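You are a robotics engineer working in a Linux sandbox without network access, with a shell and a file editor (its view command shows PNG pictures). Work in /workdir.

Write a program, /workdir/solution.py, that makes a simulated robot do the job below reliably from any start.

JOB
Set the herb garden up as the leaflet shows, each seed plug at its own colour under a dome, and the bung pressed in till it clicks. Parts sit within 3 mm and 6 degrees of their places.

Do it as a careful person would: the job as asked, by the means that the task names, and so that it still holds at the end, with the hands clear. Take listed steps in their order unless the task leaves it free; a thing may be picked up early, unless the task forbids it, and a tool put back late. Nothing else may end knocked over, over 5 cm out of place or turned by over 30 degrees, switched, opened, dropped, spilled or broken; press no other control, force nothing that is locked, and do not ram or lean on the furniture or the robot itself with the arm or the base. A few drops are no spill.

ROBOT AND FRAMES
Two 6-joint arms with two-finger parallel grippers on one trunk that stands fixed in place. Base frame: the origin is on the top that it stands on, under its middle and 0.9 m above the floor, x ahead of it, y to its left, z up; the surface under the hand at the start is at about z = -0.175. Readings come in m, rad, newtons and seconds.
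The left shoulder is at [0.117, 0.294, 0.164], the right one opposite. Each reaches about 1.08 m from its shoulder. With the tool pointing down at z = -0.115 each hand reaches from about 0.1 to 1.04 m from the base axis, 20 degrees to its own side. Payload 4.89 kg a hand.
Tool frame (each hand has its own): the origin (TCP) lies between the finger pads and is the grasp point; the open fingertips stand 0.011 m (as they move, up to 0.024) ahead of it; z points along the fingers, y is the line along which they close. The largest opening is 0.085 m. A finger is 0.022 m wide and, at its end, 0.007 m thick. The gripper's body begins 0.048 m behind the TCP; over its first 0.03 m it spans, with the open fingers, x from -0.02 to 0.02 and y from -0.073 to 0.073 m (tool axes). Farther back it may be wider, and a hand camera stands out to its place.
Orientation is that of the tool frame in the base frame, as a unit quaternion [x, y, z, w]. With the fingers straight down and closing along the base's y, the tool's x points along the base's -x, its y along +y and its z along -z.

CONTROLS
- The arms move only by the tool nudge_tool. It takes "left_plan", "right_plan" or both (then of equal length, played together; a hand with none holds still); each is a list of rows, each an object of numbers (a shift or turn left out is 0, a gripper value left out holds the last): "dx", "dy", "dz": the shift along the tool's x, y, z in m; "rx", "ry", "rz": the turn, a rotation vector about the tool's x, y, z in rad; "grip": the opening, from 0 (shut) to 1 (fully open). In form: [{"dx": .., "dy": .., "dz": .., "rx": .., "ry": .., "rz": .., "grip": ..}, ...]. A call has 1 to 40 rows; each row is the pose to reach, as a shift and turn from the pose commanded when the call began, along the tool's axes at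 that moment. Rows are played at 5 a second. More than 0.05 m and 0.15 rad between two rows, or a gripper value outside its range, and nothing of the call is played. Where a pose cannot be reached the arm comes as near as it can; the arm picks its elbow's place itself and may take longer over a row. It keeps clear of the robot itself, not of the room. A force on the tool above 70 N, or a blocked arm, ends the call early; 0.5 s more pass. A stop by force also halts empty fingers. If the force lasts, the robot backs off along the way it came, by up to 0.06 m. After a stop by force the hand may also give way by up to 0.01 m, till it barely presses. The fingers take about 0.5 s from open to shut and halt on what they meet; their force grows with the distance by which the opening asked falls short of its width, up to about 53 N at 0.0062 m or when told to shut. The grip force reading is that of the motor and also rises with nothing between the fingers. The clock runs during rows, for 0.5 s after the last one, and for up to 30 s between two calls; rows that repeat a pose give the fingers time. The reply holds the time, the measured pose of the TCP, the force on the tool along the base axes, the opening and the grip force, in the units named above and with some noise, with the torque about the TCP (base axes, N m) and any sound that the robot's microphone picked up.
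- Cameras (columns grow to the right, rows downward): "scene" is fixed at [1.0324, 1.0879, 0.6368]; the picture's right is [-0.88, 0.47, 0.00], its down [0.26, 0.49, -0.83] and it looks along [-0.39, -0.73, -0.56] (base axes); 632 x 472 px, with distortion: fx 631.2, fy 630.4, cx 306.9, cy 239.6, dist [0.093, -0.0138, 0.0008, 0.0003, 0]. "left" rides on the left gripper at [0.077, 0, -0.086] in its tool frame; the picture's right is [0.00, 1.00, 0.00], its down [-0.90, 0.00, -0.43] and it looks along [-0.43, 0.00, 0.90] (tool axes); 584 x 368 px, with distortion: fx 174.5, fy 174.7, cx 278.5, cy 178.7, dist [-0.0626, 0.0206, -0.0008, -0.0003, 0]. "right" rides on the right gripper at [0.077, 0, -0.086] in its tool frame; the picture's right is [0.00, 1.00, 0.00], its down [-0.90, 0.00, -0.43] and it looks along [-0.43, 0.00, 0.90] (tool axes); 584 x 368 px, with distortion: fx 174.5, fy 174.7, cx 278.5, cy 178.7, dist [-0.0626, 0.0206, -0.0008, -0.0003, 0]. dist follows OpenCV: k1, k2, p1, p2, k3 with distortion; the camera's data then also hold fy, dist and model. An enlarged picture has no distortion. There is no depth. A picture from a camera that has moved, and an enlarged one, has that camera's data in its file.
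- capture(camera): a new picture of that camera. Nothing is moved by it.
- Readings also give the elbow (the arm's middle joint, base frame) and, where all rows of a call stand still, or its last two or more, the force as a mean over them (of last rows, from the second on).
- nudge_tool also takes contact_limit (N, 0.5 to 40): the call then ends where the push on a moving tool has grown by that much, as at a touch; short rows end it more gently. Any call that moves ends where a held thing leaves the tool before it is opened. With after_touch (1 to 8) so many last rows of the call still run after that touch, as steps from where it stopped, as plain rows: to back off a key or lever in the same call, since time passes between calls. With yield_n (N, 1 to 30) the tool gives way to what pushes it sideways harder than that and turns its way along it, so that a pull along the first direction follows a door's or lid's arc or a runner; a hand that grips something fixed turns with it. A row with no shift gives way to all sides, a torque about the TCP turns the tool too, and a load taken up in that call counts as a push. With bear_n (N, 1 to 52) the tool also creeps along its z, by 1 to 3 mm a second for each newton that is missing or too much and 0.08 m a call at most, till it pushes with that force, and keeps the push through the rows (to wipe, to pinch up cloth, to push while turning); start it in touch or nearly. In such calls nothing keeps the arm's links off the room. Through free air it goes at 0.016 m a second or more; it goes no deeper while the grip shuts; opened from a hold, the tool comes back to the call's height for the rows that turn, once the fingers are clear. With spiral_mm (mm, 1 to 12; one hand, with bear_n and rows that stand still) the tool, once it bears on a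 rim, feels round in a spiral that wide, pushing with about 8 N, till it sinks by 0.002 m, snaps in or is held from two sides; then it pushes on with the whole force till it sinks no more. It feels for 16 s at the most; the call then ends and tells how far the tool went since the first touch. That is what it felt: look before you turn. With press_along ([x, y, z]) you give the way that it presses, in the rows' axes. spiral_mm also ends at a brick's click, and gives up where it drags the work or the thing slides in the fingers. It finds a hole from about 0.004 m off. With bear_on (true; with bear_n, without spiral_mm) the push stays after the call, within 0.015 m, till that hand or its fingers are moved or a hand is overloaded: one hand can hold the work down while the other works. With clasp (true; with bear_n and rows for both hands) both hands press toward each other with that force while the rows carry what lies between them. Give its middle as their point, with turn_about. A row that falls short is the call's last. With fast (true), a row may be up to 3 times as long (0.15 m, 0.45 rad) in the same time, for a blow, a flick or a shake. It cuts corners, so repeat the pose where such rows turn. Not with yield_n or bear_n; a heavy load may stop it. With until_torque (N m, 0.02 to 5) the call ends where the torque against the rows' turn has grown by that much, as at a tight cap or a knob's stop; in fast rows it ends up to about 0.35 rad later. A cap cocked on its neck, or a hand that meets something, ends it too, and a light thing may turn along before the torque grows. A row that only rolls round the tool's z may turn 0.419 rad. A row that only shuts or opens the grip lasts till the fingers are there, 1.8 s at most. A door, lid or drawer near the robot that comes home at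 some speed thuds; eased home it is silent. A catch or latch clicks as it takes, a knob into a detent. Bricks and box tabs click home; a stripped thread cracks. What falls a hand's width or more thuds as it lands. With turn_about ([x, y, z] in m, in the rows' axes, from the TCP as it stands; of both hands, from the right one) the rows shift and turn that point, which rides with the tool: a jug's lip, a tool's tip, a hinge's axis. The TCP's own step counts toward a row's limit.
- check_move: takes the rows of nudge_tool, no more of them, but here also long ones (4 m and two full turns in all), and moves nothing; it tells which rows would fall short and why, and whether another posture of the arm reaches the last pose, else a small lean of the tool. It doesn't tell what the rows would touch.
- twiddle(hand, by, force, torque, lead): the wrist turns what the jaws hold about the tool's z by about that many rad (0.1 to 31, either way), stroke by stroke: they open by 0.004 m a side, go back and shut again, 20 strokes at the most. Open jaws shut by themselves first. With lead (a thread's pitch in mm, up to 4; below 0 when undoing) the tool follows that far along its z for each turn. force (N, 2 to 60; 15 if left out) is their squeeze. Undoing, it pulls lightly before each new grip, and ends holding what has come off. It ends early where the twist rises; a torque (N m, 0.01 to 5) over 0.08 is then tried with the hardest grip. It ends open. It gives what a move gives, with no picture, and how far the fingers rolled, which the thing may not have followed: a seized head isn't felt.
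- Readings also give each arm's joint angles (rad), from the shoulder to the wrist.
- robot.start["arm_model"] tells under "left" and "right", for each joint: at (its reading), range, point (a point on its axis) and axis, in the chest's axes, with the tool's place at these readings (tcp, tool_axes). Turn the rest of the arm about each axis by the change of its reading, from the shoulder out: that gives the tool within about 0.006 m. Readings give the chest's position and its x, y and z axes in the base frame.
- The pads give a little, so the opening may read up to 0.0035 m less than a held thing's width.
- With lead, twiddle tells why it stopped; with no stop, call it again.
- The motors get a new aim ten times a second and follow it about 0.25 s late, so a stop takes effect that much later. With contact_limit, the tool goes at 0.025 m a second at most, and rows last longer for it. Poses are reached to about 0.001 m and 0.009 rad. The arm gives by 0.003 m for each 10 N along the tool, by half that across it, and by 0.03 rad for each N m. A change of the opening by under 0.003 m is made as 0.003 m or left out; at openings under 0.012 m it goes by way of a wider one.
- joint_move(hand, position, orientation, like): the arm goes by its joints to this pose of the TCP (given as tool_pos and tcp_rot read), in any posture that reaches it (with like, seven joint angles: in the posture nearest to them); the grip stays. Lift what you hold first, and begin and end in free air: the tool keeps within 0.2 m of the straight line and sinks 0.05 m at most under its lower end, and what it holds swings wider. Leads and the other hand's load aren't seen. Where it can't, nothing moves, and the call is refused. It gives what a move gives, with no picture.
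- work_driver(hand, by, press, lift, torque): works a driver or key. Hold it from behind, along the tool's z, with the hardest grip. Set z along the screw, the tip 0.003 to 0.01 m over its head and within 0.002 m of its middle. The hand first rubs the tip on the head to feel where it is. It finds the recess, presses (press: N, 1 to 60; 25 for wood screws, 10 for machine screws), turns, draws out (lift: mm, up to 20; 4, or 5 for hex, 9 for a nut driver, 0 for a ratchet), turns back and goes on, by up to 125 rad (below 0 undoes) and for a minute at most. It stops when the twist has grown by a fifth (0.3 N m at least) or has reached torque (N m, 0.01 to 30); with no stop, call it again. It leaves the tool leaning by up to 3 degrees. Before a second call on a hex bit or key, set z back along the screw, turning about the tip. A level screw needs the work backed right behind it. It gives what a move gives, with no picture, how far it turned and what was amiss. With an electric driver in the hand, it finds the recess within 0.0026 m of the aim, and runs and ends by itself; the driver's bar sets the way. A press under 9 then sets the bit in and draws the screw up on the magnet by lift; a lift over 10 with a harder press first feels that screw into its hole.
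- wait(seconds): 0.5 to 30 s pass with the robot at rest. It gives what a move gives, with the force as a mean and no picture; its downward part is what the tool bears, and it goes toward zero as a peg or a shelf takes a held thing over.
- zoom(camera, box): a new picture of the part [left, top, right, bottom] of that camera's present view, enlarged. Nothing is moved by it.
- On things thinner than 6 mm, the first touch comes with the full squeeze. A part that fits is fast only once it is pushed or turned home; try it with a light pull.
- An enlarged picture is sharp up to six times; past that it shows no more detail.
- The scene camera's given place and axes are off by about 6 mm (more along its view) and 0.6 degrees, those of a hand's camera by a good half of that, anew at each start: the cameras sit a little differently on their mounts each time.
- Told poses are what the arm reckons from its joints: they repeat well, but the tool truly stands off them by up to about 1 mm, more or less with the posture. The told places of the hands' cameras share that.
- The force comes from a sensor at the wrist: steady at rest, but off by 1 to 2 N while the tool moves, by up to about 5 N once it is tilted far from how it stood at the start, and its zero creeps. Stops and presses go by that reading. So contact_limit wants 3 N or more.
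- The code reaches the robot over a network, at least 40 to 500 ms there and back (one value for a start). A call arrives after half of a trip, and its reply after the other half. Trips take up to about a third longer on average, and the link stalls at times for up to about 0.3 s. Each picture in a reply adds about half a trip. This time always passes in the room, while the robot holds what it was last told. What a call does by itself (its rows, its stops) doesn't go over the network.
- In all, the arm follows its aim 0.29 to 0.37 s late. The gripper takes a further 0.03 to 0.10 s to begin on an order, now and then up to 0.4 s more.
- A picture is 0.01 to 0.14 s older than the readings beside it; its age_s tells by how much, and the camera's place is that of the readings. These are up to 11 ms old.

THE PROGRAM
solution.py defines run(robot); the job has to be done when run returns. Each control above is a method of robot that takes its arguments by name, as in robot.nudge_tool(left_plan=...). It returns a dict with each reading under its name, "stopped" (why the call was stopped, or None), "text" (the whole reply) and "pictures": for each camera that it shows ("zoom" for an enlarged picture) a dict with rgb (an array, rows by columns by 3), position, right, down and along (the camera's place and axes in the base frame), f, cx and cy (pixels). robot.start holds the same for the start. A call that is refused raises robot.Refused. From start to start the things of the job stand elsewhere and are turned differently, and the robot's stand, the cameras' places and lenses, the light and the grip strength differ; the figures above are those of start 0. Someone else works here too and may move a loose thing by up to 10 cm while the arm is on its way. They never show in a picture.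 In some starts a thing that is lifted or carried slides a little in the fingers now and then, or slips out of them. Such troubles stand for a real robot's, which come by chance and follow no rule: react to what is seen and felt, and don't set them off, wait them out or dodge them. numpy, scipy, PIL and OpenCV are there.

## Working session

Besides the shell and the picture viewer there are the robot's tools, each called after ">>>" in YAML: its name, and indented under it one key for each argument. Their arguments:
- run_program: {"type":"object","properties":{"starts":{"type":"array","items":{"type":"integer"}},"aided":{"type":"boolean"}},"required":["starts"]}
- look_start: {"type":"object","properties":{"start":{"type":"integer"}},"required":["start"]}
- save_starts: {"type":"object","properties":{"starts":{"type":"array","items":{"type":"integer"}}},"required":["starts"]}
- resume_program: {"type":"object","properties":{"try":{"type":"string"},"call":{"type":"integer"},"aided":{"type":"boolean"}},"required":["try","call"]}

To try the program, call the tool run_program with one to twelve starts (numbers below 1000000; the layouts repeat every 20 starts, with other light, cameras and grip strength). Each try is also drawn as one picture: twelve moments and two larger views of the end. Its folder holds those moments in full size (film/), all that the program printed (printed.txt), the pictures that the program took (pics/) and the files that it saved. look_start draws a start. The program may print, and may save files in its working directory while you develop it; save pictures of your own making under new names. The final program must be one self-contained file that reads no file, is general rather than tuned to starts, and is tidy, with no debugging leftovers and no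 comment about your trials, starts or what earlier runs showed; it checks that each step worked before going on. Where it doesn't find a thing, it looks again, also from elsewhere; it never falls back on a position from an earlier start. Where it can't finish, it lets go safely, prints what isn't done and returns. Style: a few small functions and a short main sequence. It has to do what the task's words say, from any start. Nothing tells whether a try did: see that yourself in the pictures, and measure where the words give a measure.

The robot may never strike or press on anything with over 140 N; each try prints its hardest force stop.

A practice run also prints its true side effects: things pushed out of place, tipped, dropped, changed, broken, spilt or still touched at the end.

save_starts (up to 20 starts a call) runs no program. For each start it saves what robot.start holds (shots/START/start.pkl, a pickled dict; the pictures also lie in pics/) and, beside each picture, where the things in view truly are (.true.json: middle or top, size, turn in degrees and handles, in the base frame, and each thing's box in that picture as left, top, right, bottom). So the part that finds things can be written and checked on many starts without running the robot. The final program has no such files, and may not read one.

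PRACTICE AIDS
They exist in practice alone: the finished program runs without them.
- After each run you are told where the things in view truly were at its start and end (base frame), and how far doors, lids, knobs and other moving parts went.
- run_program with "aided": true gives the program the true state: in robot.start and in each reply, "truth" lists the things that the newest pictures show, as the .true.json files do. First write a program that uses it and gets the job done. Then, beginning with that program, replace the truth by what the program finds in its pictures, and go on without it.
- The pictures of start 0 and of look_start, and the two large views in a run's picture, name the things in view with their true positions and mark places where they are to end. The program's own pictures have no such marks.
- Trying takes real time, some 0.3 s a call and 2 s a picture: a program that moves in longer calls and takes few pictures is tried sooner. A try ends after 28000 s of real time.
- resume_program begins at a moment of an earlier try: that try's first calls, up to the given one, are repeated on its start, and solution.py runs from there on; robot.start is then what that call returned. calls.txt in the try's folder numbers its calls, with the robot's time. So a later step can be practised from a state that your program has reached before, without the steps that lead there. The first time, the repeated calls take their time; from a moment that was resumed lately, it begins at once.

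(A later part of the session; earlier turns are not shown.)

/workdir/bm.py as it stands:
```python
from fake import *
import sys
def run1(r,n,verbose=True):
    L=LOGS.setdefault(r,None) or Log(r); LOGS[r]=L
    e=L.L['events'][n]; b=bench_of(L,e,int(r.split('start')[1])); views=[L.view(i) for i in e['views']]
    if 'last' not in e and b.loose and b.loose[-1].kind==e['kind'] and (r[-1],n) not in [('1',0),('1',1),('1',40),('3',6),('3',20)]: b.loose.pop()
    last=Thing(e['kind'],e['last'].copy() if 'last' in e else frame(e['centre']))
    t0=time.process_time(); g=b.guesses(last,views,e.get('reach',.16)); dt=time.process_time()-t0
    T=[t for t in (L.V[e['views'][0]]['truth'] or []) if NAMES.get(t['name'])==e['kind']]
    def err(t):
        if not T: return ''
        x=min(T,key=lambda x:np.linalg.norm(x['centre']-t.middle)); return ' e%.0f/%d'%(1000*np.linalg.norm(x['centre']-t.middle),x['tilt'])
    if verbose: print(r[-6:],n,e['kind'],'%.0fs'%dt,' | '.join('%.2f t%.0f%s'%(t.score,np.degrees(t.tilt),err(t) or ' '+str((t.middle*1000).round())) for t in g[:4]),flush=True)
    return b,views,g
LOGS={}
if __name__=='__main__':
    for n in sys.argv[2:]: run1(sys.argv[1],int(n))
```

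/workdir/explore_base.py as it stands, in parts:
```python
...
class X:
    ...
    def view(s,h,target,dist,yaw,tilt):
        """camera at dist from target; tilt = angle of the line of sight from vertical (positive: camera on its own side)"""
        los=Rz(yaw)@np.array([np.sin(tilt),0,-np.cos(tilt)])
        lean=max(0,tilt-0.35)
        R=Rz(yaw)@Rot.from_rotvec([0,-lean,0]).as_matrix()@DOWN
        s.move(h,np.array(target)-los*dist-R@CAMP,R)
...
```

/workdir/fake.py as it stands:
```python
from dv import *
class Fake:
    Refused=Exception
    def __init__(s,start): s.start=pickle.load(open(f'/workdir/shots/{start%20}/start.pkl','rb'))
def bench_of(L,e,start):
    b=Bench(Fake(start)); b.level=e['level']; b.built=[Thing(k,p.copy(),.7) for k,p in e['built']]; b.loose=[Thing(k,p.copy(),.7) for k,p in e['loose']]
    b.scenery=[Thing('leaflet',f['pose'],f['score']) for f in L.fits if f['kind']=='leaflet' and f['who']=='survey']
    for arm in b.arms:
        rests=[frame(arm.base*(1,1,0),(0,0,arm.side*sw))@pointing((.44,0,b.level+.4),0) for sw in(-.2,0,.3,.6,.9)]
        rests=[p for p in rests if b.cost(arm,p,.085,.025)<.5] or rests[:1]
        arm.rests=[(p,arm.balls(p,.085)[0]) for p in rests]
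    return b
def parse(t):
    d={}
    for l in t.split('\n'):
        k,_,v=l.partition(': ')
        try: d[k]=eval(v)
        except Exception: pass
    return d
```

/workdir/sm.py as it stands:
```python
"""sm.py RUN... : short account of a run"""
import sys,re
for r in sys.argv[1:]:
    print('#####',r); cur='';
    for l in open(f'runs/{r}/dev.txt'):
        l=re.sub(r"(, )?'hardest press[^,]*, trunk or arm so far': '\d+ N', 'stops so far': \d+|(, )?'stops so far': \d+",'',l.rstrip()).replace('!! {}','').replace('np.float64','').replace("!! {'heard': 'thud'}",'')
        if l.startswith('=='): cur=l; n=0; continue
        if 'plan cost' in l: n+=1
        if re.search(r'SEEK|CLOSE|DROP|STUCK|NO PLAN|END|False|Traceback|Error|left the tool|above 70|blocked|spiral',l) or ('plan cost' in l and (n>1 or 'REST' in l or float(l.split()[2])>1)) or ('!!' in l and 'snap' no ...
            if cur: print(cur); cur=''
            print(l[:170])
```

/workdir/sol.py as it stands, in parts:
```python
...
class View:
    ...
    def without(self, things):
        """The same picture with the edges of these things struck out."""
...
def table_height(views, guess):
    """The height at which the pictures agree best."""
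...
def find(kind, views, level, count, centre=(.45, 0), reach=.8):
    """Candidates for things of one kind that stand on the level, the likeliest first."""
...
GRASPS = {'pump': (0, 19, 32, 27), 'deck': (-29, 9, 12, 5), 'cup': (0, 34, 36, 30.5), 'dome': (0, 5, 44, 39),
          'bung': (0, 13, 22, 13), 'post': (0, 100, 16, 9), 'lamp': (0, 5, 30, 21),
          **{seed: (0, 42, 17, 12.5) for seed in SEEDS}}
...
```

>>> run_program:
  starts: [11,6,8,9,10,12,13,14,15,16,18,19]
  aided: true

```text
start 11: the program ran to its end; ended at 523 s after 181 calls; force stops 0; side effects: none; picture: runs/021_start11/film.png
truly, at the start (base frame, m): herb garden tank middle [0.253, 0.08, 0.035], turned 15.0 degrees; little water pump middle [0.206, 0.308, 0.026], turned -92.0 degrees; planting deck middle [0.412, 0.4, 0.017], turned -92.0 degrees; black net cup middle [0.446, -0.109, 0.025], turned -90.0 degrees; basil seed plug middle [0.372, -0.237, 0.031], turned -90.0 degrees; clear sprouting dome middle [0.446, -0.301, 0.021], turned -90.0 degrees; black net cup middle [0.446, -0.237, 0.025], turned -90.0 degrees; clear sprouting dome middle [0.372, -0.109, 0.021], turned -90.0 degrees; black net cup middle [0.372, -0.173, 0.025], turned -90.0 degrees; dill seed plug middle [0.446, -0.173, 0.031], turned -90.0 degrees; clear sprouting dome middle [0.298, -0.237, 0.021], turned -90.0 degrees; black net cup middle [0.372, -0.301, 0.025], turned -90.0 degrees; mint seed plug middle [0.27, -0.181, 0.031], turned -34.0 degrees; clear sprouting dome middle [0.224, -0.109, 0.021], turned -90.0 degrees; black net cup middle [0.298, -0.109, 0.025], turned -90.0 degrees; thyme seed plug middle [0.298, -0.301, 0.031], turned -90.0 degrees
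truly, at the end (base frame, m): herb garden tank middle [0.253, 0.08, 0.035], turned 15.0 degrees; little water pump middle [0.2, 0.048, 0.034], turned -13.0 degrees; planting deck middle [0.258, 0.063, 0.075], turned 16.0 degrees; black net cup middle [0.446, -0.109, 0.025], turned -90.0 degrees; basil seed plug middle [0.372, -0.237, 0.031], turned -90.0 degrees; clear sprouting dome middle [0.446, -0.301, 0.021], turned -90.0 degrees; black net cup middle [0.446, -0.237, 0.025], turned -90.0 degrees; chive seed plug middle [0.059, -0.157, 0.027], turned 56.0 degrees; clear sprouting dome middle [0.372, -0.109, 0.021], turned -90.0 degrees; black net cup middle [0.372, -0.173, 0.025], turned -90.0 degrees; dill seed plug middle [0.446, -0.173, 0.031], turned -90.0 degrees; clear sprouting dome middle [0.298, -0.237, 0.021], turned -90.0 degrees; black net cup middle [0.372, -0.301, 0.025], turned -90.0 degrees; mint seed plug middle [0.27, -0.181, 0.031], turned -34.0 degrees; clear sprouting dome middle [0.224, -0.109, 0.021], turned -90.0 degrees; black net cup middle [0.298, -0.109, 0.025], turned -90.0 degrees
Stopped: the bung could not be picked up. Not done: 5 x cup, 1 x green, 1 x yellow, 1 x red, 1 x purple, 1 x blue, 5 x dome, 1 x bung, 1 x post, 1 x lamp
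real 993 s cpu 208 s

start 6: the program ran to its end; ended at 180 s after 46 calls; force stops 0; side effects: none; picture: runs/021_start6/film.png
truly, at the start (base frame, m): herb garden tank middle [0.584, 0.032, -0.14], turned -165.0 degrees; little water pump middle [0.617, -0.164, -0.149], turned 94.0 degrees; planting deck middle [0.422, -0.277, -0.158], turned 94.0 degrees; black net cup middle [0.404, 0.259, -0.15], turned 90.0 degrees; basil seed plug middle [0.478, 0.387, -0.144], turned 90.0 degrees; clear sprouting dome middle [0.404, 0.451, -0.154], turned 90.0 degrees; black net cup middle [0.404, 0.387, -0.15], turned 90.0 degrees; chive seed plug middle [0.646, 0.388, -0.144], turned -99.0 degrees; clear sprouting dome middle [0.478, 0.259, -0.154], turned 90.0 degrees; black net cup middle [0.478, 0.323, -0.15], turned 90.0 degrees; dill seed plug middle [0.404, 0.323, -0.144], turned 90.0 degrees; clear sprouting dome middle [0.552, 0.387, -0.154], turned 90.0 degrees; black net cup middle [0.478, 0.451, -0.15], turned 90.0 degrees; mint seed plug middle [0.563, 0.326, -0.144], turned -151.0 degrees; clear sprouting dome middle [0.626, 0.259, -0.154], turned 90.0 degrees; black net cup middle [0.552, 0.259, -0.15], turned 90.0 degrees
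truly, at the end (base frame, m): herb garden tank middle [0.584, 0.032, -0.14], turned -165.0 degrees; little water pump middle [0.617, -0.164, -0.149], turned 94.0 degrees; planting deck middle [0.422, -0.277, -0.158], turned 94.0 degrees; black net cup middle [0.404, 0.259, -0.15], turned 90.0 degrees; basil seed plug middle [0.478, 0.387, -0.144], turned 90.0 degrees; clear sprouting dome middle [0.404, 0.451, -0.154], turned 90.0 degrees; black net cup middle [0.404, 0.387, -0.15], turned 90.0 degrees; chive seed plug middle [0.646, 0.388, -0.144], turned -99.0 degrees; clear sprouting dome middle [0.478, 0.259, -0.154], turned 90.0 degrees; black net cup middle [0.478, 0.323, -0.15], turned 90.0 degrees; dill seed plug middle [0.404, 0.323, -0.144], turned 90.0 degrees; clear sprouting dome middle [0.552, 0.387, -0.154], turned 90.0 degrees; black net cup middle [0.478, 0.451, -0.15], turned 90.0 degrees; mint seed plug middle [0.563, 0.326, -0.144], turned -151.0 degrees; clear sprouting dome middle [0.626, 0.259, -0.154], turned 90.0 degrees; black net cup middle [0.552, 0.259, -0.15], turned 90.0 degrees
real 605 s cpu 149 s

start 8: the program ran to its end; ended at 195 s after 48 calls; force stops 0; side effects: none; picture: runs/021_start8/film.png
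truly, at the start (base frame, m): herb garden tank middle [0.518, -0.046, -0.14], turned -17.0 degrees; little water pump middle [0.64, -0.255, -0.149], turned 91.0 degrees; planting deck middle [0.44, -0.359, -0.158], turned 91.0 degrees; black net cup middle [0.404, 0.159, -0.15], turned 90.0 degrees; basil seed plug middle [0.478, 0.287, -0.144], turned 90.0 degrees; clear sprouting dome middle [0.404, 0.351, -0.154], turned 90.0 degrees; black net cup middle [0.404, 0.287, -0.15], turned 90.0 degrees; chive seed plug middle [0.788, 0.261, -0.148], turned 10.0 degrees; clear sprouting dome middle [0.478, 0.159, -0.154], turned 90.0 degrees; black net cup middle [0.478, 0.223, -0.15], turned 90.0 degrees; dill seed plug middle [0.404, 0.223, -0.144], turned 90.0 degrees; clear sprouting dome middle [0.552, 0.287, -0.154], turned 90.0 degrees; black net cup middle [0.478, 0.351, -0.15], turned 90.0 degrees; mint seed plug middle [0.552, 0.223, -0.144], turned 90.0 degrees; clear sprouting dome middle [0.626, 0.159, -0.154], turned 90.0 degrees; black net cup middle [0.552, 0.159, -0.15], turned 90.0 degrees
truly, at the end (base frame, m): herb garden tank middle [0.518, -0.046, -0.14], turned -17.0 degrees; little water pump middle [0.64, -0.255, -0.149], turned 91.0 degrees; planting deck middle [0.44, -0.359, -0.158], turned 91.0 degrees; black net cup middle [0.404, 0.159, -0.15], turned 90.0 degrees; basil seed plug middle [0.478, 0.287, -0.144], turned 90.0 degrees; clear sprouting dome middle [0.404, 0.351, -0.154], turned 90.0 degrees; black net cup middle [0.404, 0.287, -0.15], turned 90.0 degrees; chive seed plug middle [0.788, 0.261, -0.148], turned 10.0 degrees; clear sprouting dome middle [0.478, 0.159, -0.154], turned 90.0 degrees; black net cup middle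 [0.478, 0.223, -0.15], turned 90.0 degrees; dill seed plug middle [0.404, 0.223, -0.144], turned 90.0 degrees; clear sprouting dome middle [0.552, 0.287, -0.154], turned 90.0 degrees; black net cup middle [0.478, 0.351, -0.15], turned 90.0 degrees; mint seed plug middle [0.552, 0.223, -0.144], turned 90.0 degrees; clear sprouting dome middle [0.626, 0.159, -0.154], turned 90.0 degrees; black net cup middle [0.552, 0.159, -0.15], turned 90.0 degrees
real 665 s cpu 162 s

start 9: the program ran to its end; ended at 190 s after 48 calls; force stops 0; side effects: none; picture: runs/021_start9/film.png
truly, at the start (base frame, m): herb garden tank middle [0.525, 0.048, -0.14], turned 162.0 degrees; little water pump middle [0.623, -0.136, -0.149], turned 90.0 degrees; planting deck middle [0.422, -0.237, -0.158], turned 90.0 degrees; black net cup middle [0.404, 0.259, -0.15], turned 90.0 degrees; basil seed plug middle [0.478, 0.387, -0.144], turned 90.0 degrees; clear sprouting dome middle [0.404, 0.451, -0.154], turned 90.0 degrees; black net cup middle [0.404, 0.387, -0.15], turned 90.0 degrees; chive seed plug middle [0.811, 0.306, -0.148], turned 131.0 degrees; clear sprouting dome middle [0.478, 0.259, -0.154], turned 90.0 degrees; black net cup middle [0.478, 0.323, -0.15], turned 90.0 degrees; dill seed plug middle [0.404, 0.323, -0.144], turned 90.0 degrees; clear sprouting dome middle [0.552, 0.387, -0.154], turned 90.0 degrees; black net cup middle [0.478, 0.451, -0.15], turned 90.0 degrees; mint seed plug middle [0.594, 0.332, -0.144], turned -36.0 degrees; clear sprouting dome middle [0.626, 0.259, -0.154], turned 90.0 degrees; black net cup middle [0.552, 0.259, -0.15], turned 90.0 degrees
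truly, at the end (base frame, m): herb garden tank middle [0.525, 0.048, -0.14], turned 162.0 degrees; little water pump middle [0.623, -0.136, -0.149], turned 90.0 degrees; planting deck middle [0.422, -0.237, -0.158], turned 90.0 degrees; black net cup middle [0.404, 0.259, -0.15], turned 90.0 degrees; basil seed plug middle [0.478, 0.387, -0.144], turned 90.0 degrees; clear sprouting dome middle [0.404, 0.451, -0.154], turned 90.0 degrees; black net cup middle [0.404, 0.387, -0.15], turned 90.0 degrees; chive seed plug middle [0.811, 0.306, -0.148], turned 131.0 degrees; clear sprouting dome middle [0.478, 0.259, -0.154], turned 90.0 degrees; black net cup middle [0.478, 0.323, -0.15], turned 90.0 degrees; dill seed plug middle [0.404, 0.323, -0.144], turned 90.0 degrees; clear sprouting dome middle [0.552, 0.387, -0.154], turned 90.0 degrees; black net cup middle [0.478, 0.451, -0.15], turned 90.0 degrees; mint seed plug middle [0.594, 0.332, -0.144], turned -36.0 degrees; clear sprouting dome middle [0.626, 0.259, -0.154], turned 90.0 degrees; black net cup middle [0.552, 0.259, -0.15], turned 90.0 degrees
real 619 s cpu 151 s

start 10: the program ran to its end; ended at 232 s after 57 calls; force stops 0; side effects: none; picture: runs/021_start10/film.png
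truly, at the start (base frame, m): herb garden tank middle [0.528, -0.051, -0.14], turned 149.0 degrees; little water pump middle [0.628, -0.264, -0.149], turned 86.0 degrees; planting deck middle [0.418, -0.348, -0.158], turned 86.0 degrees; black net cup middle [0.404, 0.159, -0.15], turned 90.0 degrees; basil seed plug middle [0.478, 0.287, -0.144], turned 90.0 degrees; clear sprouting dome middle [0.404, 0.351, -0.154], turned 90.0 degrees; black net cup middle [0.404, 0.287, -0.15], turned 90.0 degrees; chive seed plug middle [0.613, 0.261, -0.144], turned 5.0 degrees; clear sprouting dome middle [0.478, 0.159, -0.154], turned 90.0 degrees; black net cup middle [0.478, 0.223, -0.15], turned 90.0 degrees; dill seed plug middle [0.404, 0.223, -0.144], turned 90.0 degrees; clear sprouting dome middle [0.552, 0.287, -0.154], turned 90.0 degrees; black net cup middle [0.478, 0.351, -0.15], turned 90.0 degrees; mint seed plug middle [0.552, 0.223, -0.144], turned 90.0 degrees; clear sprouting dome middle [0.626, 0.159, -0.154], turned 90.0 degrees; black net cup middle [0.552, 0.159, -0.15], turned 90.0 degrees
truly, at the end (base frame, m): herb garden tank middle [0.528, -0.051, -0.14], turned 149.0 degrees; little water pump middle [0.628, -0.264, -0.149], turned 86.0 degrees; planting deck middle [0.418, -0.348, -0.158], turned 86.0 degrees; black net cup middle [0.404, 0.159, -0.15], turned 90.0 degrees; basil seed plug middle [0.478, 0.287, -0.144], turned 90.0 degrees; clear sprouting dome middle [0.404, 0.351, -0.154], turned 90.0 degrees; black net cup middle [0.404, 0.287, -0.15], turned 90.0 degrees; chive seed plug middle [0.613, 0.261, -0.144], turned 5.0 degrees; clear sprouting dome middle [0.478, 0.159, -0.154], turned 90.0 degrees; black net cup middle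 [0.478, 0.223, -0.15], turned 90.0 degrees; dill seed plug middle [0.404, 0.223, -0.144], turned 90.0 degrees; clear sprouting dome middle [0.552, 0.287, -0.154], turned 90.0 degrees; black net cup middle [0.478, 0.351, -0.15], turned 90.0 degrees; mint seed plug middle [0.552, 0.223, -0.144], turned 90.0 degrees; clear sprouting dome middle [0.626, 0.159, -0.154], turned 90.0 degrees; black net cup middle [0.552, 0.159, -0.15], turned 90.0 degrees
real 719 s cpu 187 s

start 12: the program did not end by itself; ended at 105 s after 41 calls; force stops 0; side effects: none; picture: runs/021_start12/film.png
truly, at the start (base frame, m): herb garden tank middle [0.552, 0.016, -0.14], turned -21.0 degrees; little water pump middle [0.629, -0.212, -0.149], turned 85.0 degrees; planting deck middle [0.419, -0.293, -0.158], turned 85.0 degrees; black net cup middle [0.404, 0.209, -0.15], turned 90.0 degrees; basil seed plug middle [0.478, 0.337, -0.144], turned 90.0 degrees; clear sprouting dome middle [0.404, 0.401, -0.154], turned 90.0 degrees; black net cup middle [0.404, 0.337, -0.15], turned 90.0 degrees; chive seed plug middle [0.762, 0.248, -0.148], turned -12.0 degrees; clear sprouting dome middle [0.478, 0.209, -0.154], turned 90.0 degrees; black net cup middle [0.478, 0.273, -0.15], turned 90.0 degrees; dill seed plug middle [0.404, 0.273, -0.144], turned 90.0 degrees; clear sprouting dome middle [0.552, 0.337, -0.154], turned 90.0 degrees; black net cup middle [0.478, 0.401, -0.15], turned 90.0 degrees; mint seed plug middle [0.587, 0.279, -0.144], turned 75.0 degrees; clear sprouting dome middle [0.626, 0.209, -0.154], turned 90.0 degrees; black net cup middle [0.552, 0.209, -0.15], turned 90.0 degrees
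truly, at the end (base frame, m): herb garden tank middle [0.552, 0.016, -0.14], turned -21.0 degrees; little water pump middle [0.629, -0.212, -0.149], turned 85.0 degrees; planting deck middle [0.419, -0.293, -0.158], turned 85.0 degrees; black net cup middle [0.404, 0.209, -0.15], turned 90.0 degrees; basil seed plug middle [0.478, 0.337, -0.144], turned 90.0 degrees; clear sprouting dome middle [0.404, 0.401, -0.154], turned 90.0 degrees; black net cup middle [0.404, 0.337, -0.15], turned 90.0 degrees; chive seed plug middle [0.762, 0.248, -0.148], turned -12.0 degrees; clear sprouting dome middle [0.478, 0.209, -0.154], turned 90.0 degrees; black net cup middle [0.478, 0.273, -0.15], turned 90.0 degrees; dill seed plug middle [0.404, 0.273, -0.144], turned 90.0 degrees; clear sprouting dome middle [0.552, 0.337, -0.154], turned 90.0 degrees; black net cup middle [0.478, 0.401, -0.15], turned 90.0 degrees; mint seed plug middle [0.587, 0.279, -0.144], turned 75.0 degrees; clear sprouting dome middle [0.626, 0.209, -0.154], turned 90.0 degrees; black net cup middle [0.552, 0.209, -0.15], turned 90.0 degrees

start 13: the program did not end by itself; ended at 125 s after 41 calls; force stops 0; side effects: none; picture: runs/021_start13/film.png
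truly, at the start (base frame, m): herb garden tank middle [0.54, 0.062, -0.14], turned -5.0 degrees; little water pump middle [0.615, -0.133, -0.149], turned 94.0 degrees; planting deck middle [0.421, -0.248, -0.158], turned 94.0 degrees; black net cup middle [0.404, 0.259, -0.15], turned 90.0 degrees; basil seed plug middle [0.478, 0.387, -0.144], turned 90.0 degrees; clear sprouting dome middle [0.404, 0.451, -0.154], turned 90.0 degrees; black net cup middle [0.404, 0.387, -0.15], turned 90.0 degrees; chive seed plug middle [0.793, 0.369, -0.148], turned -161.0 degrees; clear sprouting dome middle [0.478, 0.259, -0.154], turned 90.0 degrees; black net cup middle [0.478, 0.323, -0.15], turned 90.0 degrees; dill seed plug middle [0.404, 0.323, -0.144], turned 90.0 degrees; clear sprouting dome middle [0.606, 0.338, -0.154], turned -110.0 degrees; black net cup middle [0.478, 0.451, -0.15], turned 90.0 degrees; mint seed plug middle [0.552, 0.323, -0.144], turned 90.0 degrees; clear sprouting dome middle [0.626, 0.259, -0.154], turned 90.0 degrees; black net cup middle [0.552, 0.259, -0.15], turned 90.0 degrees
truly, at the end (base frame, m): herb garden tank middle [0.54, 0.062, -0.14], turned -5.0 degrees; little water pump middle [0.615, -0.133, -0.149], turned 94.0 degrees; planting deck middle [0.421, -0.248, -0.158], turned 94.0 degrees; black net cup middle [0.404, 0.259, -0.15], turned 90.0 degrees; basil seed plug middle [0.478, 0.387, -0.144], turned 90.0 degrees; clear sprouting dome middle [0.404, 0.451, -0.154], turned 90.0 degrees; black net cup middle [0.404, 0.387, -0.15], turned 90.0 degrees; chive seed plug middle [0.793, 0.369, -0.148], turned -161.0 degrees; clear sprouting dome middle [0.478, 0.259, -0.154], turned 90.0 degrees; black net cup middle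 [0.478, 0.323, -0.15], turned 90.0 degrees; dill seed plug middle [0.404, 0.323, -0.144], turned 90.0 degrees; clear sprouting dome middle [0.606, 0.338, -0.154], turned -110.0 degrees; black net cup middle [0.478, 0.451, -0.15], turned 90.0 degrees; mint seed plug middle [0.552, 0.323, -0.144], turned 90.0 degrees; clear sprouting dome middle [0.626, 0.259, -0.154], turned 90.0 degrees; black net cup middle [0.552, 0.259, -0.15], turned 90.0 degrees

start 14: the program did not end by itself; ended at 118 s after 41 calls; force stops 0; side effects: none; picture: runs/021_start14/film.png
truly, at the start (base frame, m): herb garden tank middle [0.552, -0.05, -0.14], turned 117.0 degrees; little water pump middle [0.618, -0.258, -0.149], turned 93.0 degrees; planting deck middle [0.422, -0.368, -0.158], turned 93.0 degrees; black net cup middle [0.404, 0.159, -0.15], turned 90.0 degrees; basil seed plug middle [0.478, 0.287, -0.144], turned 90.0 degrees; clear sprouting dome middle [0.404, 0.351, -0.154], turned 90.0 degrees; black net cup middle [0.404, 0.287, -0.15], turned 90.0 degrees; chive seed plug middle [0.74, 0.227, -0.148], turned -11.0 degrees; clear sprouting dome middle [0.478, 0.159, -0.154], turned 90.0 degrees; black net cup middle [0.478, 0.223, -0.15], turned 90.0 degrees; dill seed plug middle [0.404, 0.223, -0.144], turned 90.0 degrees; clear sprouting dome middle [0.552, 0.287, -0.154], turned 90.0 degrees; black net cup middle [0.478, 0.351, -0.15], turned 90.0 degrees; mint seed plug middle [0.552, 0.223, -0.144], turned 90.0 degrees; clear sprouting dome middle [0.626, 0.159, -0.154], turned 90.0 degrees; black net cup middle [0.552, 0.159, -0.15], turned 90.0 degrees
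truly, at the end (base frame, m): herb garden tank middle [0.552, -0.05, -0.14], turned 117.0 degrees; little water pump middle [0.618, -0.258, -0.149], turned 93.0 degrees; planting deck middle [0.422, -0.368, -0.158], turned 93.0 degrees; black net cup middle [0.404, 0.159, -0.15], turned 90.0 degrees; basil seed plug middle [0.478, 0.287, -0.144], turned 90.0 degrees; clear sprouting dome middle [0.404, 0.351, -0.154], turned 90.0 degrees; black net cup middle [0.404, 0.287, -0.15], turned 90.0 degrees; chive seed plug middle [0.74, 0.227, -0.148], turned -11.0 degrees; clear sprouting dome middle [0.478, 0.159, -0.154], turned 90.0 degrees; black net cup middle [0.478, 0.223, -0.15], turned 90.0 degrees; dill seed plug middle [0.404, 0.223, -0.144], turned 90.0 degrees; clear sprouting dome middle [0.552, 0.287, -0.154], turned 90.0 degrees; black net cup middle [0.478, 0.351, -0.15], turned 90.0 degrees; mint seed plug middle [0.552, 0.223, -0.144], turned 90.0 degrees; clear sprouting dome middle [0.626, 0.159, -0.154], turned 90.0 degrees; black net cup middle [0.552, 0.159, -0.15], turned 90.0 degrees

start 15: the program did not end by itself; ended at 111 s after 41 calls; force stops 0; side effects: none; picture: runs/021_start15/film.png
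truly, at the start (base frame, m): herb garden tank middle [0.577, 0.033, -0.14], turned 5.0 degrees; little water pump middle [0.62, -0.2, -0.149], turned 94.0 degrees; planting deck middle [0.426, -0.314, -0.158], turned 94.0 degrees; black net cup middle [0.404, 0.209, -0.15], turned 90.0 degrees; basil seed plug middle [0.478, 0.337, -0.144], turned 90.0 degrees; clear sprouting dome middle [0.404, 0.401, -0.154], turned 90.0 degrees; black net cup middle [0.404, 0.337, -0.15], turned 90.0 degrees; chive seed plug middle [0.657, 0.297, -0.144], turned -67.0 degrees; clear sprouting dome middle [0.478, 0.209, -0.154], turned 90.0 degrees; black net cup middle [0.478, 0.273, -0.15], turned 90.0 degrees; dill seed plug middle [0.404, 0.273, -0.144], turned 90.0 degrees; clear sprouting dome middle [0.552, 0.337, -0.154], turned 90.0 degrees; black net cup middle [0.478, 0.401, -0.15], turned 90.0 degrees; mint seed plug middle [0.552, 0.273, -0.144], turned 90.0 degrees; clear sprouting dome middle [0.626, 0.209, -0.154], turned 90.0 degrees; black net cup middle [0.552, 0.209, -0.15], turned 90.0 degrees
truly, at the end (base frame, m): herb garden tank middle [0.577, 0.033, -0.14], turned 5.0 degrees; little water pump middle [0.62, -0.2, -0.149], turned 94.0 degrees; planting deck middle [0.426, -0.314, -0.158], turned 94.0 degrees; black net cup middle [0.404, 0.209, -0.15], turned 90.0 degrees; basil seed plug middle [0.478, 0.337, -0.144], turned 90.0 degrees; clear sprouting dome middle [0.404, 0.401, -0.154], turned 90.0 degrees; black net cup middle [0.404, 0.337, -0.15], turned 90.0 degrees; chive seed plug middle [0.657, 0.297, -0.144], turned -67.0 degrees; clear sprouting dome middle [0.478, 0.209, -0.154], turned 90.0 degrees; black net cup middle [0.478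, 0.273, -0.15], turned 90.0 degrees; dill seed plug middle [0.404, 0.273, -0.144], turned 90.0 degrees; clear sprouting dome middle [0.552, 0.337, -0.154], turned 90.0 degrees; black net cup middle [0.478, 0.401, -0.15], turned 90.0 degrees; mint seed plug middle [0.552, 0.273, -0.144], turned 90.0 degrees; clear sprouting dome middle [0.626, 0.209, -0.154], turned 90.0 degrees; black net cup middle [0.552, 0.209, -0.15], turned 90.0 degrees

start 16: the program ran to its end; ended at 220 s after 58 calls; force stops 0; side effects: none; picture: runs/021_start16/film.png
truly, at the start (base frame, m): herb garden tank middle [0.565, 0.043, -0.14], turned -26.0 degrees; little water pump middle [0.635, -0.165, -0.149], turned 89.0 degrees; planting deck middle [0.431, -0.262, -0.158], turned 89.0 degrees; black net cup middle [0.404, 0.259, -0.15], turned 90.0 degrees; basil seed plug middle [0.478, 0.387, -0.144], turned 90.0 degrees; clear sprouting dome middle [0.404, 0.451, -0.154], turned 90.0 degrees; black net cup middle [0.404, 0.387, -0.15], turned 90.0 degrees; chive seed plug middle [0.626, 0.387, -0.144], turned 90.0 degrees; clear sprouting dome middle [0.478, 0.259, -0.154], turned 90.0 degrees; black net cup middle [0.478, 0.323, -0.15], turned 90.0 degrees; dill seed plug middle [0.404, 0.323, -0.144], turned 90.0 degrees; clear sprouting dome middle [0.552, 0.387, -0.154], turned 90.0 degrees; black net cup middle [0.478, 0.451, -0.15], turned 90.0 degrees; mint seed plug middle [0.552, 0.323, -0.144], turned 90.0 degrees; clear sprouting dome middle [0.626, 0.259, -0.154], turned 90.0 degrees; black net cup middle [0.552, 0.259, -0.15], turned 90.0 degrees
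truly, at the end (base frame, m): herb garden tank middle [0.565, 0.043, -0.14], turned -26.0 degrees; little water pump middle [0.635, -0.165, -0.149], turned 89.0 degrees; planting deck middle [0.431, -0.262, -0.158], turned 89.0 degrees; black net cup middle [0.404, 0.259, -0.15], turned 90.0 degrees; basil seed plug middle [0.478, 0.387, -0.144], turned 90.0 degrees; clear sprouting dome middle [0.404, 0.451, -0.154], turned 90.0 degrees; black net cup middle [0.404, 0.387, -0.15], turned 90.0 degrees; chive seed plug middle [0.626, 0.387, -0.144], turned 90.0 degrees; clear sprouting dome middle [0.478, 0.259, -0.154], turned 90.0 degrees; black net cup middle [0.478, 0.323, -0.15], turned 90.0 degrees; dill seed plug middle [0.404, 0.323, -0.144], turned 90.0 degrees; clear sprouting dome middle [0.552, 0.387, -0.154], turned 90.0 degrees; black net cup middle [0.478, 0.451, -0.15], turned 90.0 degrees; mint seed plug middle [0.552, 0.323, -0.144], turned 90.0 degrees; clear sprouting dome middle [0.626, 0.259, -0.154], turned 90.0 degrees; black net cup middle [0.552, 0.259, -0.15], turned 90.0 degrees
real 679 s cpu 182 s

start 18: the program did not end by itself; ended at 114 s after 41 calls; force stops 0; side effects: none; picture: runs/021_start18/film.png
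truly, at the start (base frame, m): herb garden tank middle [0.545, -0.057, -0.14], turned 154.0 degrees; little water pump middle [0.62, -0.256, -0.149], turned 88.0 degrees; planting deck middle [0.414, -0.348, -0.158], turned 88.0 degrees; black net cup middle [0.404, 0.159, -0.15], turned 90.0 degrees; basil seed plug middle [0.478, 0.287, -0.144], turned 90.0 degrees; clear sprouting dome middle [0.404, 0.351, -0.154], turned 90.0 degrees; black net cup middle [0.404, 0.287, -0.15], turned 90.0 degrees; chive seed plug middle [0.722, 0.2, -0.148], turned -158.0 degrees; clear sprouting dome middle [0.478, 0.159, -0.154], turned 90.0 degrees; black net cup middle [0.478, 0.223, -0.15], turned 90.0 degrees; dill seed plug middle [0.404, 0.223, -0.144], turned 90.0 degrees; clear sprouting dome middle [0.552, 0.287, -0.154], turned 90.0 degrees; black net cup middle [0.478, 0.351, -0.15], turned 90.0 degrees; mint seed plug middle [0.552, 0.223, -0.144], turned 90.0 degrees; clear sprouting dome middle [0.626, 0.159, -0.154], turned 90.0 degrees; black net cup middle [0.552, 0.159, -0.15], turned 90.0 degrees
truly, at the end (base frame, m): herb garden tank middle [0.545, -0.057, -0.14], turned 154.0 degrees; little water pump middle [0.62, -0.256, -0.149], turned 88.0 degrees; planting deck middle [0.414, -0.348, -0.158], turned 88.0 degrees; black net cup middle [0.404, 0.159, -0.15], turned 90.0 degrees; basil seed plug middle [0.478, 0.287, -0.144], turned 90.0 degrees; clear sprouting dome middle [0.404, 0.351, -0.154], turned 90.0 degrees; black net cup middle [0.404, 0.287, -0.15], turned 90.0 degrees; chive seed plug middle [0.722, 0.2, -0.148], turned -158.0 degrees; clear sprouting dome middle [0.478, 0.159, -0.154], turned 90.0 degrees; black net cup middle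 [0.478, 0.223, -0.15], turned 90.0 degrees; dill seed plug middle [0.404, 0.223, -0.144], turned 90.0 degrees; clear sprouting dome middle [0.552, 0.287, -0.154], turned 90.0 degrees; black net cup middle [0.478, 0.351, -0.15], turned 90.0 degrees; mint seed plug middle [0.552, 0.223, -0.144], turned 90.0 degrees; clear sprouting dome middle [0.626, 0.159, -0.154], turned 90.0 degrees; black net cup middle [0.552, 0.159, -0.15], turned 90.0 degrees

start 19: the program did not end by itself; ended at 103 s after 41 calls; force stops 0; side effects: none; picture: runs/021_start19/film.png
truly, at the start (base frame, m): herb garden tank middle [0.569, 0.047, -0.14], turned -86.0 degrees; little water pump middle [0.616, -0.157, -0.149], turned 91.0 degrees; planting deck middle [0.416, -0.261, -0.158], turned 91.0 degrees; black net cup middle [0.404, 0.259, -0.15], turned 90.0 degrees; basil seed plug middle [0.478, 0.387, -0.144], turned 90.0 degrees; clear sprouting dome middle [0.404, 0.451, -0.154], turned 90.0 degrees; black net cup middle [0.404, 0.387, -0.15], turned 90.0 degrees; chive seed plug middle [0.649, 0.345, -0.144], turned 176.0 degrees; clear sprouting dome middle [0.478, 0.259, -0.154], turned 90.0 degrees; black net cup middle [0.478, 0.323, -0.15], turned 90.0 degrees; dill seed plug middle [0.404, 0.323, -0.144], turned 90.0 degrees; clear sprouting dome middle [0.552, 0.387, -0.154], turned 90.0 degrees; black net cup middle [0.478, 0.451, -0.15], turned 90.0 degrees; mint seed plug middle [0.552, 0.323, -0.144], turned 90.0 degrees; clear sprouting dome middle [0.626, 0.259, -0.154], turned 90.0 degrees; black net cup middle [0.552, 0.259, -0.15], turned 90.0 degrees
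truly, at the end (base frame, m): herb garden tank middle [0.569, 0.047, -0.14], turned -86.0 degrees; little water pump middle [0.616, -0.157, -0.149], turned 91.0 degrees; planting deck middle [0.416, -0.261, -0.158], turned 91.0 degrees; black net cup middle [0.404, 0.259, -0.15], turned 90.0 degrees; basil seed plug middle [0.478, 0.387, -0.144], turned 90.0 degrees; clear sprouting dome middle [0.404, 0.451, -0.154], turned 90.0 degrees; black net cup middle [0.404, 0.387, -0.15], turned 90.0 degrees; chive seed plug middle [0.649, 0.345, -0.144], turned 176.0 degrees; clear sprouting dome middle [0.478, 0.259, -0.154], turned 90.0 degrees; black net cup middle [0.478, 0.323, -0.15], turned 90.0 degrees; dill seed plug middle [0.404, 0.323, -0.144], turned 90.0 degrees; clear sprouting dome middle [0.552, 0.387, -0.154], turned 90.0 degrees; black net cup middle [0.478, 0.451, -0.15], turned 90.0 degrees; mint seed plug middle [0.552, 0.323, -0.144], turned 90.0 degrees; clear sprouting dome middle [0.626, 0.259, -0.154], turned 90.0 degrees; black net cup middle [0.552, 0.259, -0.15], turned 90.0 degrees
```

```bash
cd /workdir; for n in 12 13 19 6; do echo "--- $n"; ls -la runs/021_start$n | awk '{print $5,$8,$9}' | tr '\n' ';'; echo; cat runs/021_start$n/printed.txt | tail -5; tail -3 runs/021_start$n/calls.txt | cut -c1-200; done; free -m; nproc; dmesg 2>/dev/null | tail -5; cat /sys/fs/cgroup/memory.max /sys/fs/cgroup/memory.peak /sys/fs/cgroup/memory.events 2>/dev/null
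```

```text
--- 12
  ;4096 22:24 .;4096 22:21 ..;785 1970 calls.txt;4096 22:24 film;1683063 1970 film.png;4096 22:23 pics;0 22:20 printed.txt;84889 22:20 solution.py;
39 103.7 s nudge_tool
40 104.6 s nudge_tool
41 104.7 s zoom
--- 13
  ;4096 22:25 .;4096 22:21 ..;794 1970 calls.txt;4096 22:25 film;1766300 1970 film.png;4096 22:23 pics;0 22:20 printed.txt;84889 22:20 solution.py;
39 123.0 s nudge_tool
40 124.4 s nudge_tool
41 124.8 s zoom
--- 19
  ;4096 22:26 .;4096 22:21 ..;785 1970 calls.txt;4096 22:26 film;1651703 1970 film.png;4096 22:23 pics;0 22:20 printed.txt;84889 22:20 solution.py;
39 101.7 s nudge_tool
40 102.5 s nudge_tool
41 102.6 s zoom
--- 6
  ;4096 22:31 .;4096 22:21 ..;886 1970 calls.txt;3514 22:31 dev.txt;4096 22:31 film;1695607 1970 film.png;5351888 22:31 log.pkl;4096 22:31 pics;21 22:31 printed.txt;84889 22:21 solution.py;
real 605 s cpu 149 s
44 176.6 s nudge_tool
45 179.7 s nudge_tool
46 179.8 s zoom
               total        used        free      shared  buff/cache   available
Mem:            3984         286        3767          13         110        3698
Swap:              0           0           0
2
```

```bash
cd /workdir && python sm.py 021_start11 | cut -c1-170 | head -30; for n in 6 8 9 10 16; do echo "--- $n"; grep -E 'survey t|LACK|SOUGHT|NO PLAN|REST' runs/021_start$n/dev.txt | cut -c1-200; grep 'plan cost' runs/021_start$n/dev.txt | awk '{printf "%s ",$3}'; echo; done
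```

```text
##### 021_start11
== pump (-60, 0, 12) cpu 103 call 41
  plan cost 0.99 left (212.2 308.1 2.4) y0 t0.0 tool [212.2 294.2 42.8] y-90 l46 of 1 REST [171.9 236.6 40.7] y-0 l46
  SEEK 0 pump [16, 17] [159.3 236.7 20.8] t1 0.72 | [154.8 229.9 19.9] t139 0.45
    CLOSE 1 pump [18] [159.1 236.9 20.3] t2 0.74 | [159.1 236.9 20.0] t2 0.72
  plan cost 0.43 left (159.0 237.6 -1.2) y0 t2.1 tool [165.0 232.7 43.7] y-30 l21 of 1
  sits pump True in tank (-59.3 0.1 12.0) y0 t0.0
== deck (0, 0, 62) cpu 138 call 87
  plan cost 0.18 left (429.5 404.7 3.4) y-92 t0.0 tool [400.5 405.6 37.0] y178 l0 of 1
  sits deck True in tank (0.0 -0.0 62.0) y0 t0.0
== bung (100, -38, 0) cpu 143 call 114
  SEEK 2 bung [28, 29] [209.3 375.2 14.0] t5 0.69 | [208.4 375.7 16.7] t158 0.56
    CLOSE 3 bung [30, 31] [210.7 374.6 17.9] t0 0.69 | [210.3 374.5 16.7] t3 0.60
  plan cost 0.57 left (210.7 374.6 6.8) y-0 t0.3 tool [220.0 379.8 44.7] y30 l32 of 1 REST [218.2 308.4 40.8] y-0 l32
  #133 t394 right  [193.2 372.2 302.3] F [0.0 1.4 0.4] open 85.2 0.1  !! {'right hand out of reach, approached as far as the arm can': 'row 6 (row 6: joint 3 at its end (
  #134 t396 left  [459.2 424.5 355.7] F [0.3 -0.3 0.7] open 31.2 0.1  !! {'left hand out of reach, approached as far as the arm can': 'row 5 (row 5: the arm would meet th
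  plan cost 0.63 left (210.7 374.6 6.8) y-0 t0.3 tool [218.3 367.1 44.8] y-45 l32 of 1 REST [218.2 308.4 40.8] y-0 l32
  #135 t398 right  [193.2 372.1 302.0] F [-0.4 1.4 1.0] open 85.2 0.1  !! {'right hand out of reach, approached as far as the arm can': 'row 1 (row 1: joint 3 at its end 
  #136 t399 left  [459.4 424.4 355.8] F [0.1 -0.5 0.4] open 31.2 0.1  !! {'left hand out of reach, approached as far as the arm can': 'row 3 (row 3: the arm would meet th
  plan cost 0.67 right (210.7 374.6 6.8) y-0 t0.3 tool [217.8 374.6 46.5] y180 l-20 of 1
  plan cost 0.82 left (210.4 373.9 5.6) y-0 t0.3 tool [221.1 373.9 43.5] y-0 l32 of 1 REST [218.2 308.4 40.8] y-0 l32
  #149 t428 right  [215.7 372.4 310.7] F [0.0 0.7 0.7] open 30.8 0.0  !! {'right hand out of reach, approached as far as the arm can': 'row 7 (row 7: joint 3 at its end (
  #151 t432 right  [215.1 371.2 315.2] F [-0.6 0.7 0.3] open 30.8 0.1  !! {'right hand out of reach, approached as far as the arm can': 'row 1 (row 1: joint 3 at its end 
  #152 t433 right  [214.6 369.6 318.9] F [-0.5 1.4 -0.1] open 30.8 0.1  !! {'right hand out of reach, approached as far as the arm can': 'row 1 (row 1: joint 3 at its end
  #153 t435 left  [434.6 489.9 326.6] F [0.0 -0.3 0.4] open 31.2 0.1  !! {'left hand out of reach, approached as far as the arm can': 'row 7 (row 7: the arm would meet th
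  plan cost 0.86 right (210.4 373.9 5.6) y-0 t0.3 tool [216.5 377.3 45.3] y-150 l-20 of 1
  plan cost 1.03 left (210.4 373.9 5.6) y-0 t0.3 tool [219.7 368.6 43.5] y-30 l32 of 1 REST [218.2 308.4 40.8] y-0 l32
  #154 t443 right  [214.3 369.0 323.3] F [-0.7 1.0 0.3] open 30.8 0.0  !! {'right hand out of reach, approached as far as the arm can': 'row 1 (row 1: joint 3 at its end 
  #155 t444 left  [433.4 488.0 325.4] F [0.0 0.1 0.1] open 31.2 0.1  !! {'left hand out of reach, approached as far as the arm can': 'row 3 (row 3: the arm would meet the
  plan cost 1.09 left (210.4 373.9 5.6) y-0 t0.3 tool [217.8 386.4 40.4] y60 l46 of 1 REST [217.9 318.6 37.7] y45 l46
--- 6
survey t 143 tank (580.5 48.8 -174.6) y-165 t0.0 rests [3, 5]
LACK {} EXTRA {}
0.29 0.05 0.01 0.01 0.03 0.05 0.05 0.01 0.03 0.01 0.14 0.03 0.01 0.03 0.03 0.05 0.05 0.16 0.21 0.23 
--- 8
survey t 156 tank (512.3 -62.8 -175.2) y-17 t0.0 rests [3, 5]
LACK {} EXTRA {'pump': 1, 'bung': 1}
0.11 0.06 0.02 0.04 0.06 0.08 0.08 0.04 0.06 0.02 0.22 0.06 0.02 0.02 0.04 0.08 0.08 0.06 0.22 0.25 
--- 9
survey t 153 tank (531.6 64.5 -175.3) y161 t0.0 rests [3, 5]
LACK {} EXTRA {'bung': 1}
0.36 0.07 0.01 0.01 0.03 0.05 0.05 0.01 0.03 0.01 0.34 0.03 0.01 0.05 0.05 0.08 0.10 0.13 0.22 0.23 
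--- 10
survey t 163 tank (537.4 -36.6 -174.8) y149 t0.0 rests [3, 5]
LACK {'pump': 1} EXTRA {'cup': 1, 'post': 1}
SOUGHT pump ['(628.2 -264.2 -173.2) y0 t0.0'] t 190
  plan cost 0.65 left (478.7 158.5 -171.1) y0 t0.0 tool [476.2 167.7 -142.8] y-75 l-32 of 2 REST [543.3 351.2 -143.6] y-0 l-32
0.06 0.05 0.02 0.04 0.06 0.08 0.08 0.04 0.06 0.02 0.05 0.06 0.02 0.04 0.08 0.09 0.65 0.02 1.03 0.05 0.01 
--- 16
survey t 147 tank (557.5 27.9 -174.6) y-26 t0.0 rests [3, 5]
LACK {'blue': 1} EXTRA {'cup': 1, 'dome': 1, 'post': 1}
SOUGHT blue ['(546.4 319.2 -171.6) y0 t0.0'] t 183
0.09 0.23 0.01 0.01 0.03 0.05 0.05 0.01 0.03 0.18 0.01 0.14 0.01 0.05 0.05 0.13 0.13 0.30 0.11 0.34 
```

```bash
cd /workdir && for n in 6 8 9 10 16; do echo "--- $n"; grep '  loose' runs/021_start$n/dev.txt | awk '{printf "%s%s,%s %s; ",$2,$3,$4,$NF}' | sed 's/\.[0-9],/,/g; s/\.[0-9] 0/ 0/g'; echo; done; grep -A3 'DRY bung' runs/021_start10/dev.txt; cat > t21.py <<'E'
from bm import *
import resource, tracemalloc
def rss(s): print(s, resource.getrusage(resource.RUSAGE_SELF).ru_maxrss//1024,'MB', 'cpu %.0f'%time.process_time())
rss('start'); L=Log('021_start10'); V=[L.view(i) for i in range(6)]; rss('views')
h=table_height(V,-.15); rss('table')
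find('leaflet',V,-.175,20); rss('leaflet')
t=find('tank',V,-.175,3)[0]; rss('tank')
V=[v.without([t]) for v in V]; rss('without')
for k in GRASPS: find(k,V,-.172,8 if k in ('cup','dome','post') else 4); rss(k)
E
python t21.py
```

```text
--- 6
pump(616,-164 0.36; deck(420,-275 0.54; bung(747,-230 0.45; post(554,-168 0.41; lamp(505,-306 0.36; cup(477,451 0.78; cup(550,259 0.8; cup(402,260 0.82; cup(403,388 0.83; cup(477,323 0.84; dome(550,387 0.53; dome(625,450 0.53; dome(624,259 0.56; dome(403,451 0.67; dome(476,259 0.67; green(477,387 0.75; yellow(403,324 0.83; red(551,451 0.68; purple(634,385 0.42; blue(562,326 0.69; leaflet(350,251 0.59; 
--- 8
pump(545,-628 0.22; pump(638,-255 0.51; deck(439,-359 0.52; bung(931,229 0.22; bung(712,-374 0.51; post(576,-257 0.38; lamp(522,-393 0.32; purple(787,259 0.37; cup(403,286 0.75; cup(477,350 0.76; cup(403,158 0.77; cup(477,222 0.79; cup(551,158 0.8; dome(625,158 0.58; dome(403,350 0.63; dome(551,286 0.64; dome(625,350 0.66; dome(477,158 0.67; green(477,286 0.77; yellow(403,222 0.67; red(551,350 0.68; blue(551,222 0.8; leaflet(350,149 0.49; 
--- 9
pump(622,-137 0.47; deck(421,-236 0.54; bung(971,-286 0.27; bung(723,-350 0.46; post(560,-136 0.42; lamp(503,-270 0.36; purple(814,300 0.25; cup(478,450 0.67; cup(404,387 0.73; cup(403,258 0.73; cup(478,323 0.78; cup(552,258 0.79; dome(625,449 0.46; dome(551,386 0.48; dome(625,257 0.57; dome(477,258 0.58; dome(404,450 0.61; green(478,387 0.72; yellow(403,323 0.82; red(552,450 0.67; blue(594,331 0.61; leaflet(352,251 0.55; 
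--- 10
deck(418,-348 0.53; cup(623,-258 0.28; dome(403,351 0.48; bung(703,-395 0.33; post(257,237 0.31; post(566,-261 0.5; lamp(497,-390 0.25; cup(405,287 0.66; cup(404,159 0.7; cup(478,351 0.74; cup(478,223 0.81; cup(551,158 0.81; dome(478,159 0.59; dome(626,350 0.62; dome(625,158 0.63; dome(552,286 0.7; green(478,287 0.76; yellow(409,223 0.58; red(552,351 0.68; purple(613,260 0.69; blue(552,222 0.75; leaflet(350,148 0.59; 
--- 16
pump(633,-164 0.26; deck(429,-260 0.53; cup(659,-468 0.24; dome(628,451 0.51; dome(553,387 0.56; dome(406,451 0.58; bung(690,-338 0.28; post(257,340 0.25; post(571,-163 0.52; lamp(511,-297 0.26; yellow(405,323 0.6; red(554,451 0.38; cup(407,387 0.67; cup(405,259 0.7; cup(479,451 0.75; cup(479,323 0.81; cup(553,258 0.81; dome(552,323 0.43; dome(479,259 0.46; dome(626,259 0.48; green(479,387 0.7; purple(623,385 0.45; leaflet(354,250 0.61; 
DRY bung
  plan cost 1.03 right (703.1 -395.6 -171.8) y0 t0.0 tool [703.1 -395.6 -134.7] y-45 l0 of 1 
DRY post
  plan cost 0.05 right (566.1 -259.2 -171.1) y-4 t0.0 tool [566.1 -259.2 -46.7] y-4 l0 of 3 
start 92 MB cpu 1
views 195 MB cpu 2
table 195 MB cpu 7
leaflet 252 MB cpu 14
tank 287 MB cpu 20
without 287 MB cpu 20
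pump 679 MB cpu 27
deck 679 MB cpu 32
cup 679 MB cpu 40
dome 679 MB cpu 47
bung 679 MB cpu 53
post 679 MB cpu 55
lamp 679 MB cpu 60
green 679 MB cpu 67
yellow 679 MB cpu 73
red 679 MB cpu 79
purple 679 MB cpu 86
blue 679 MB cpu 92
```

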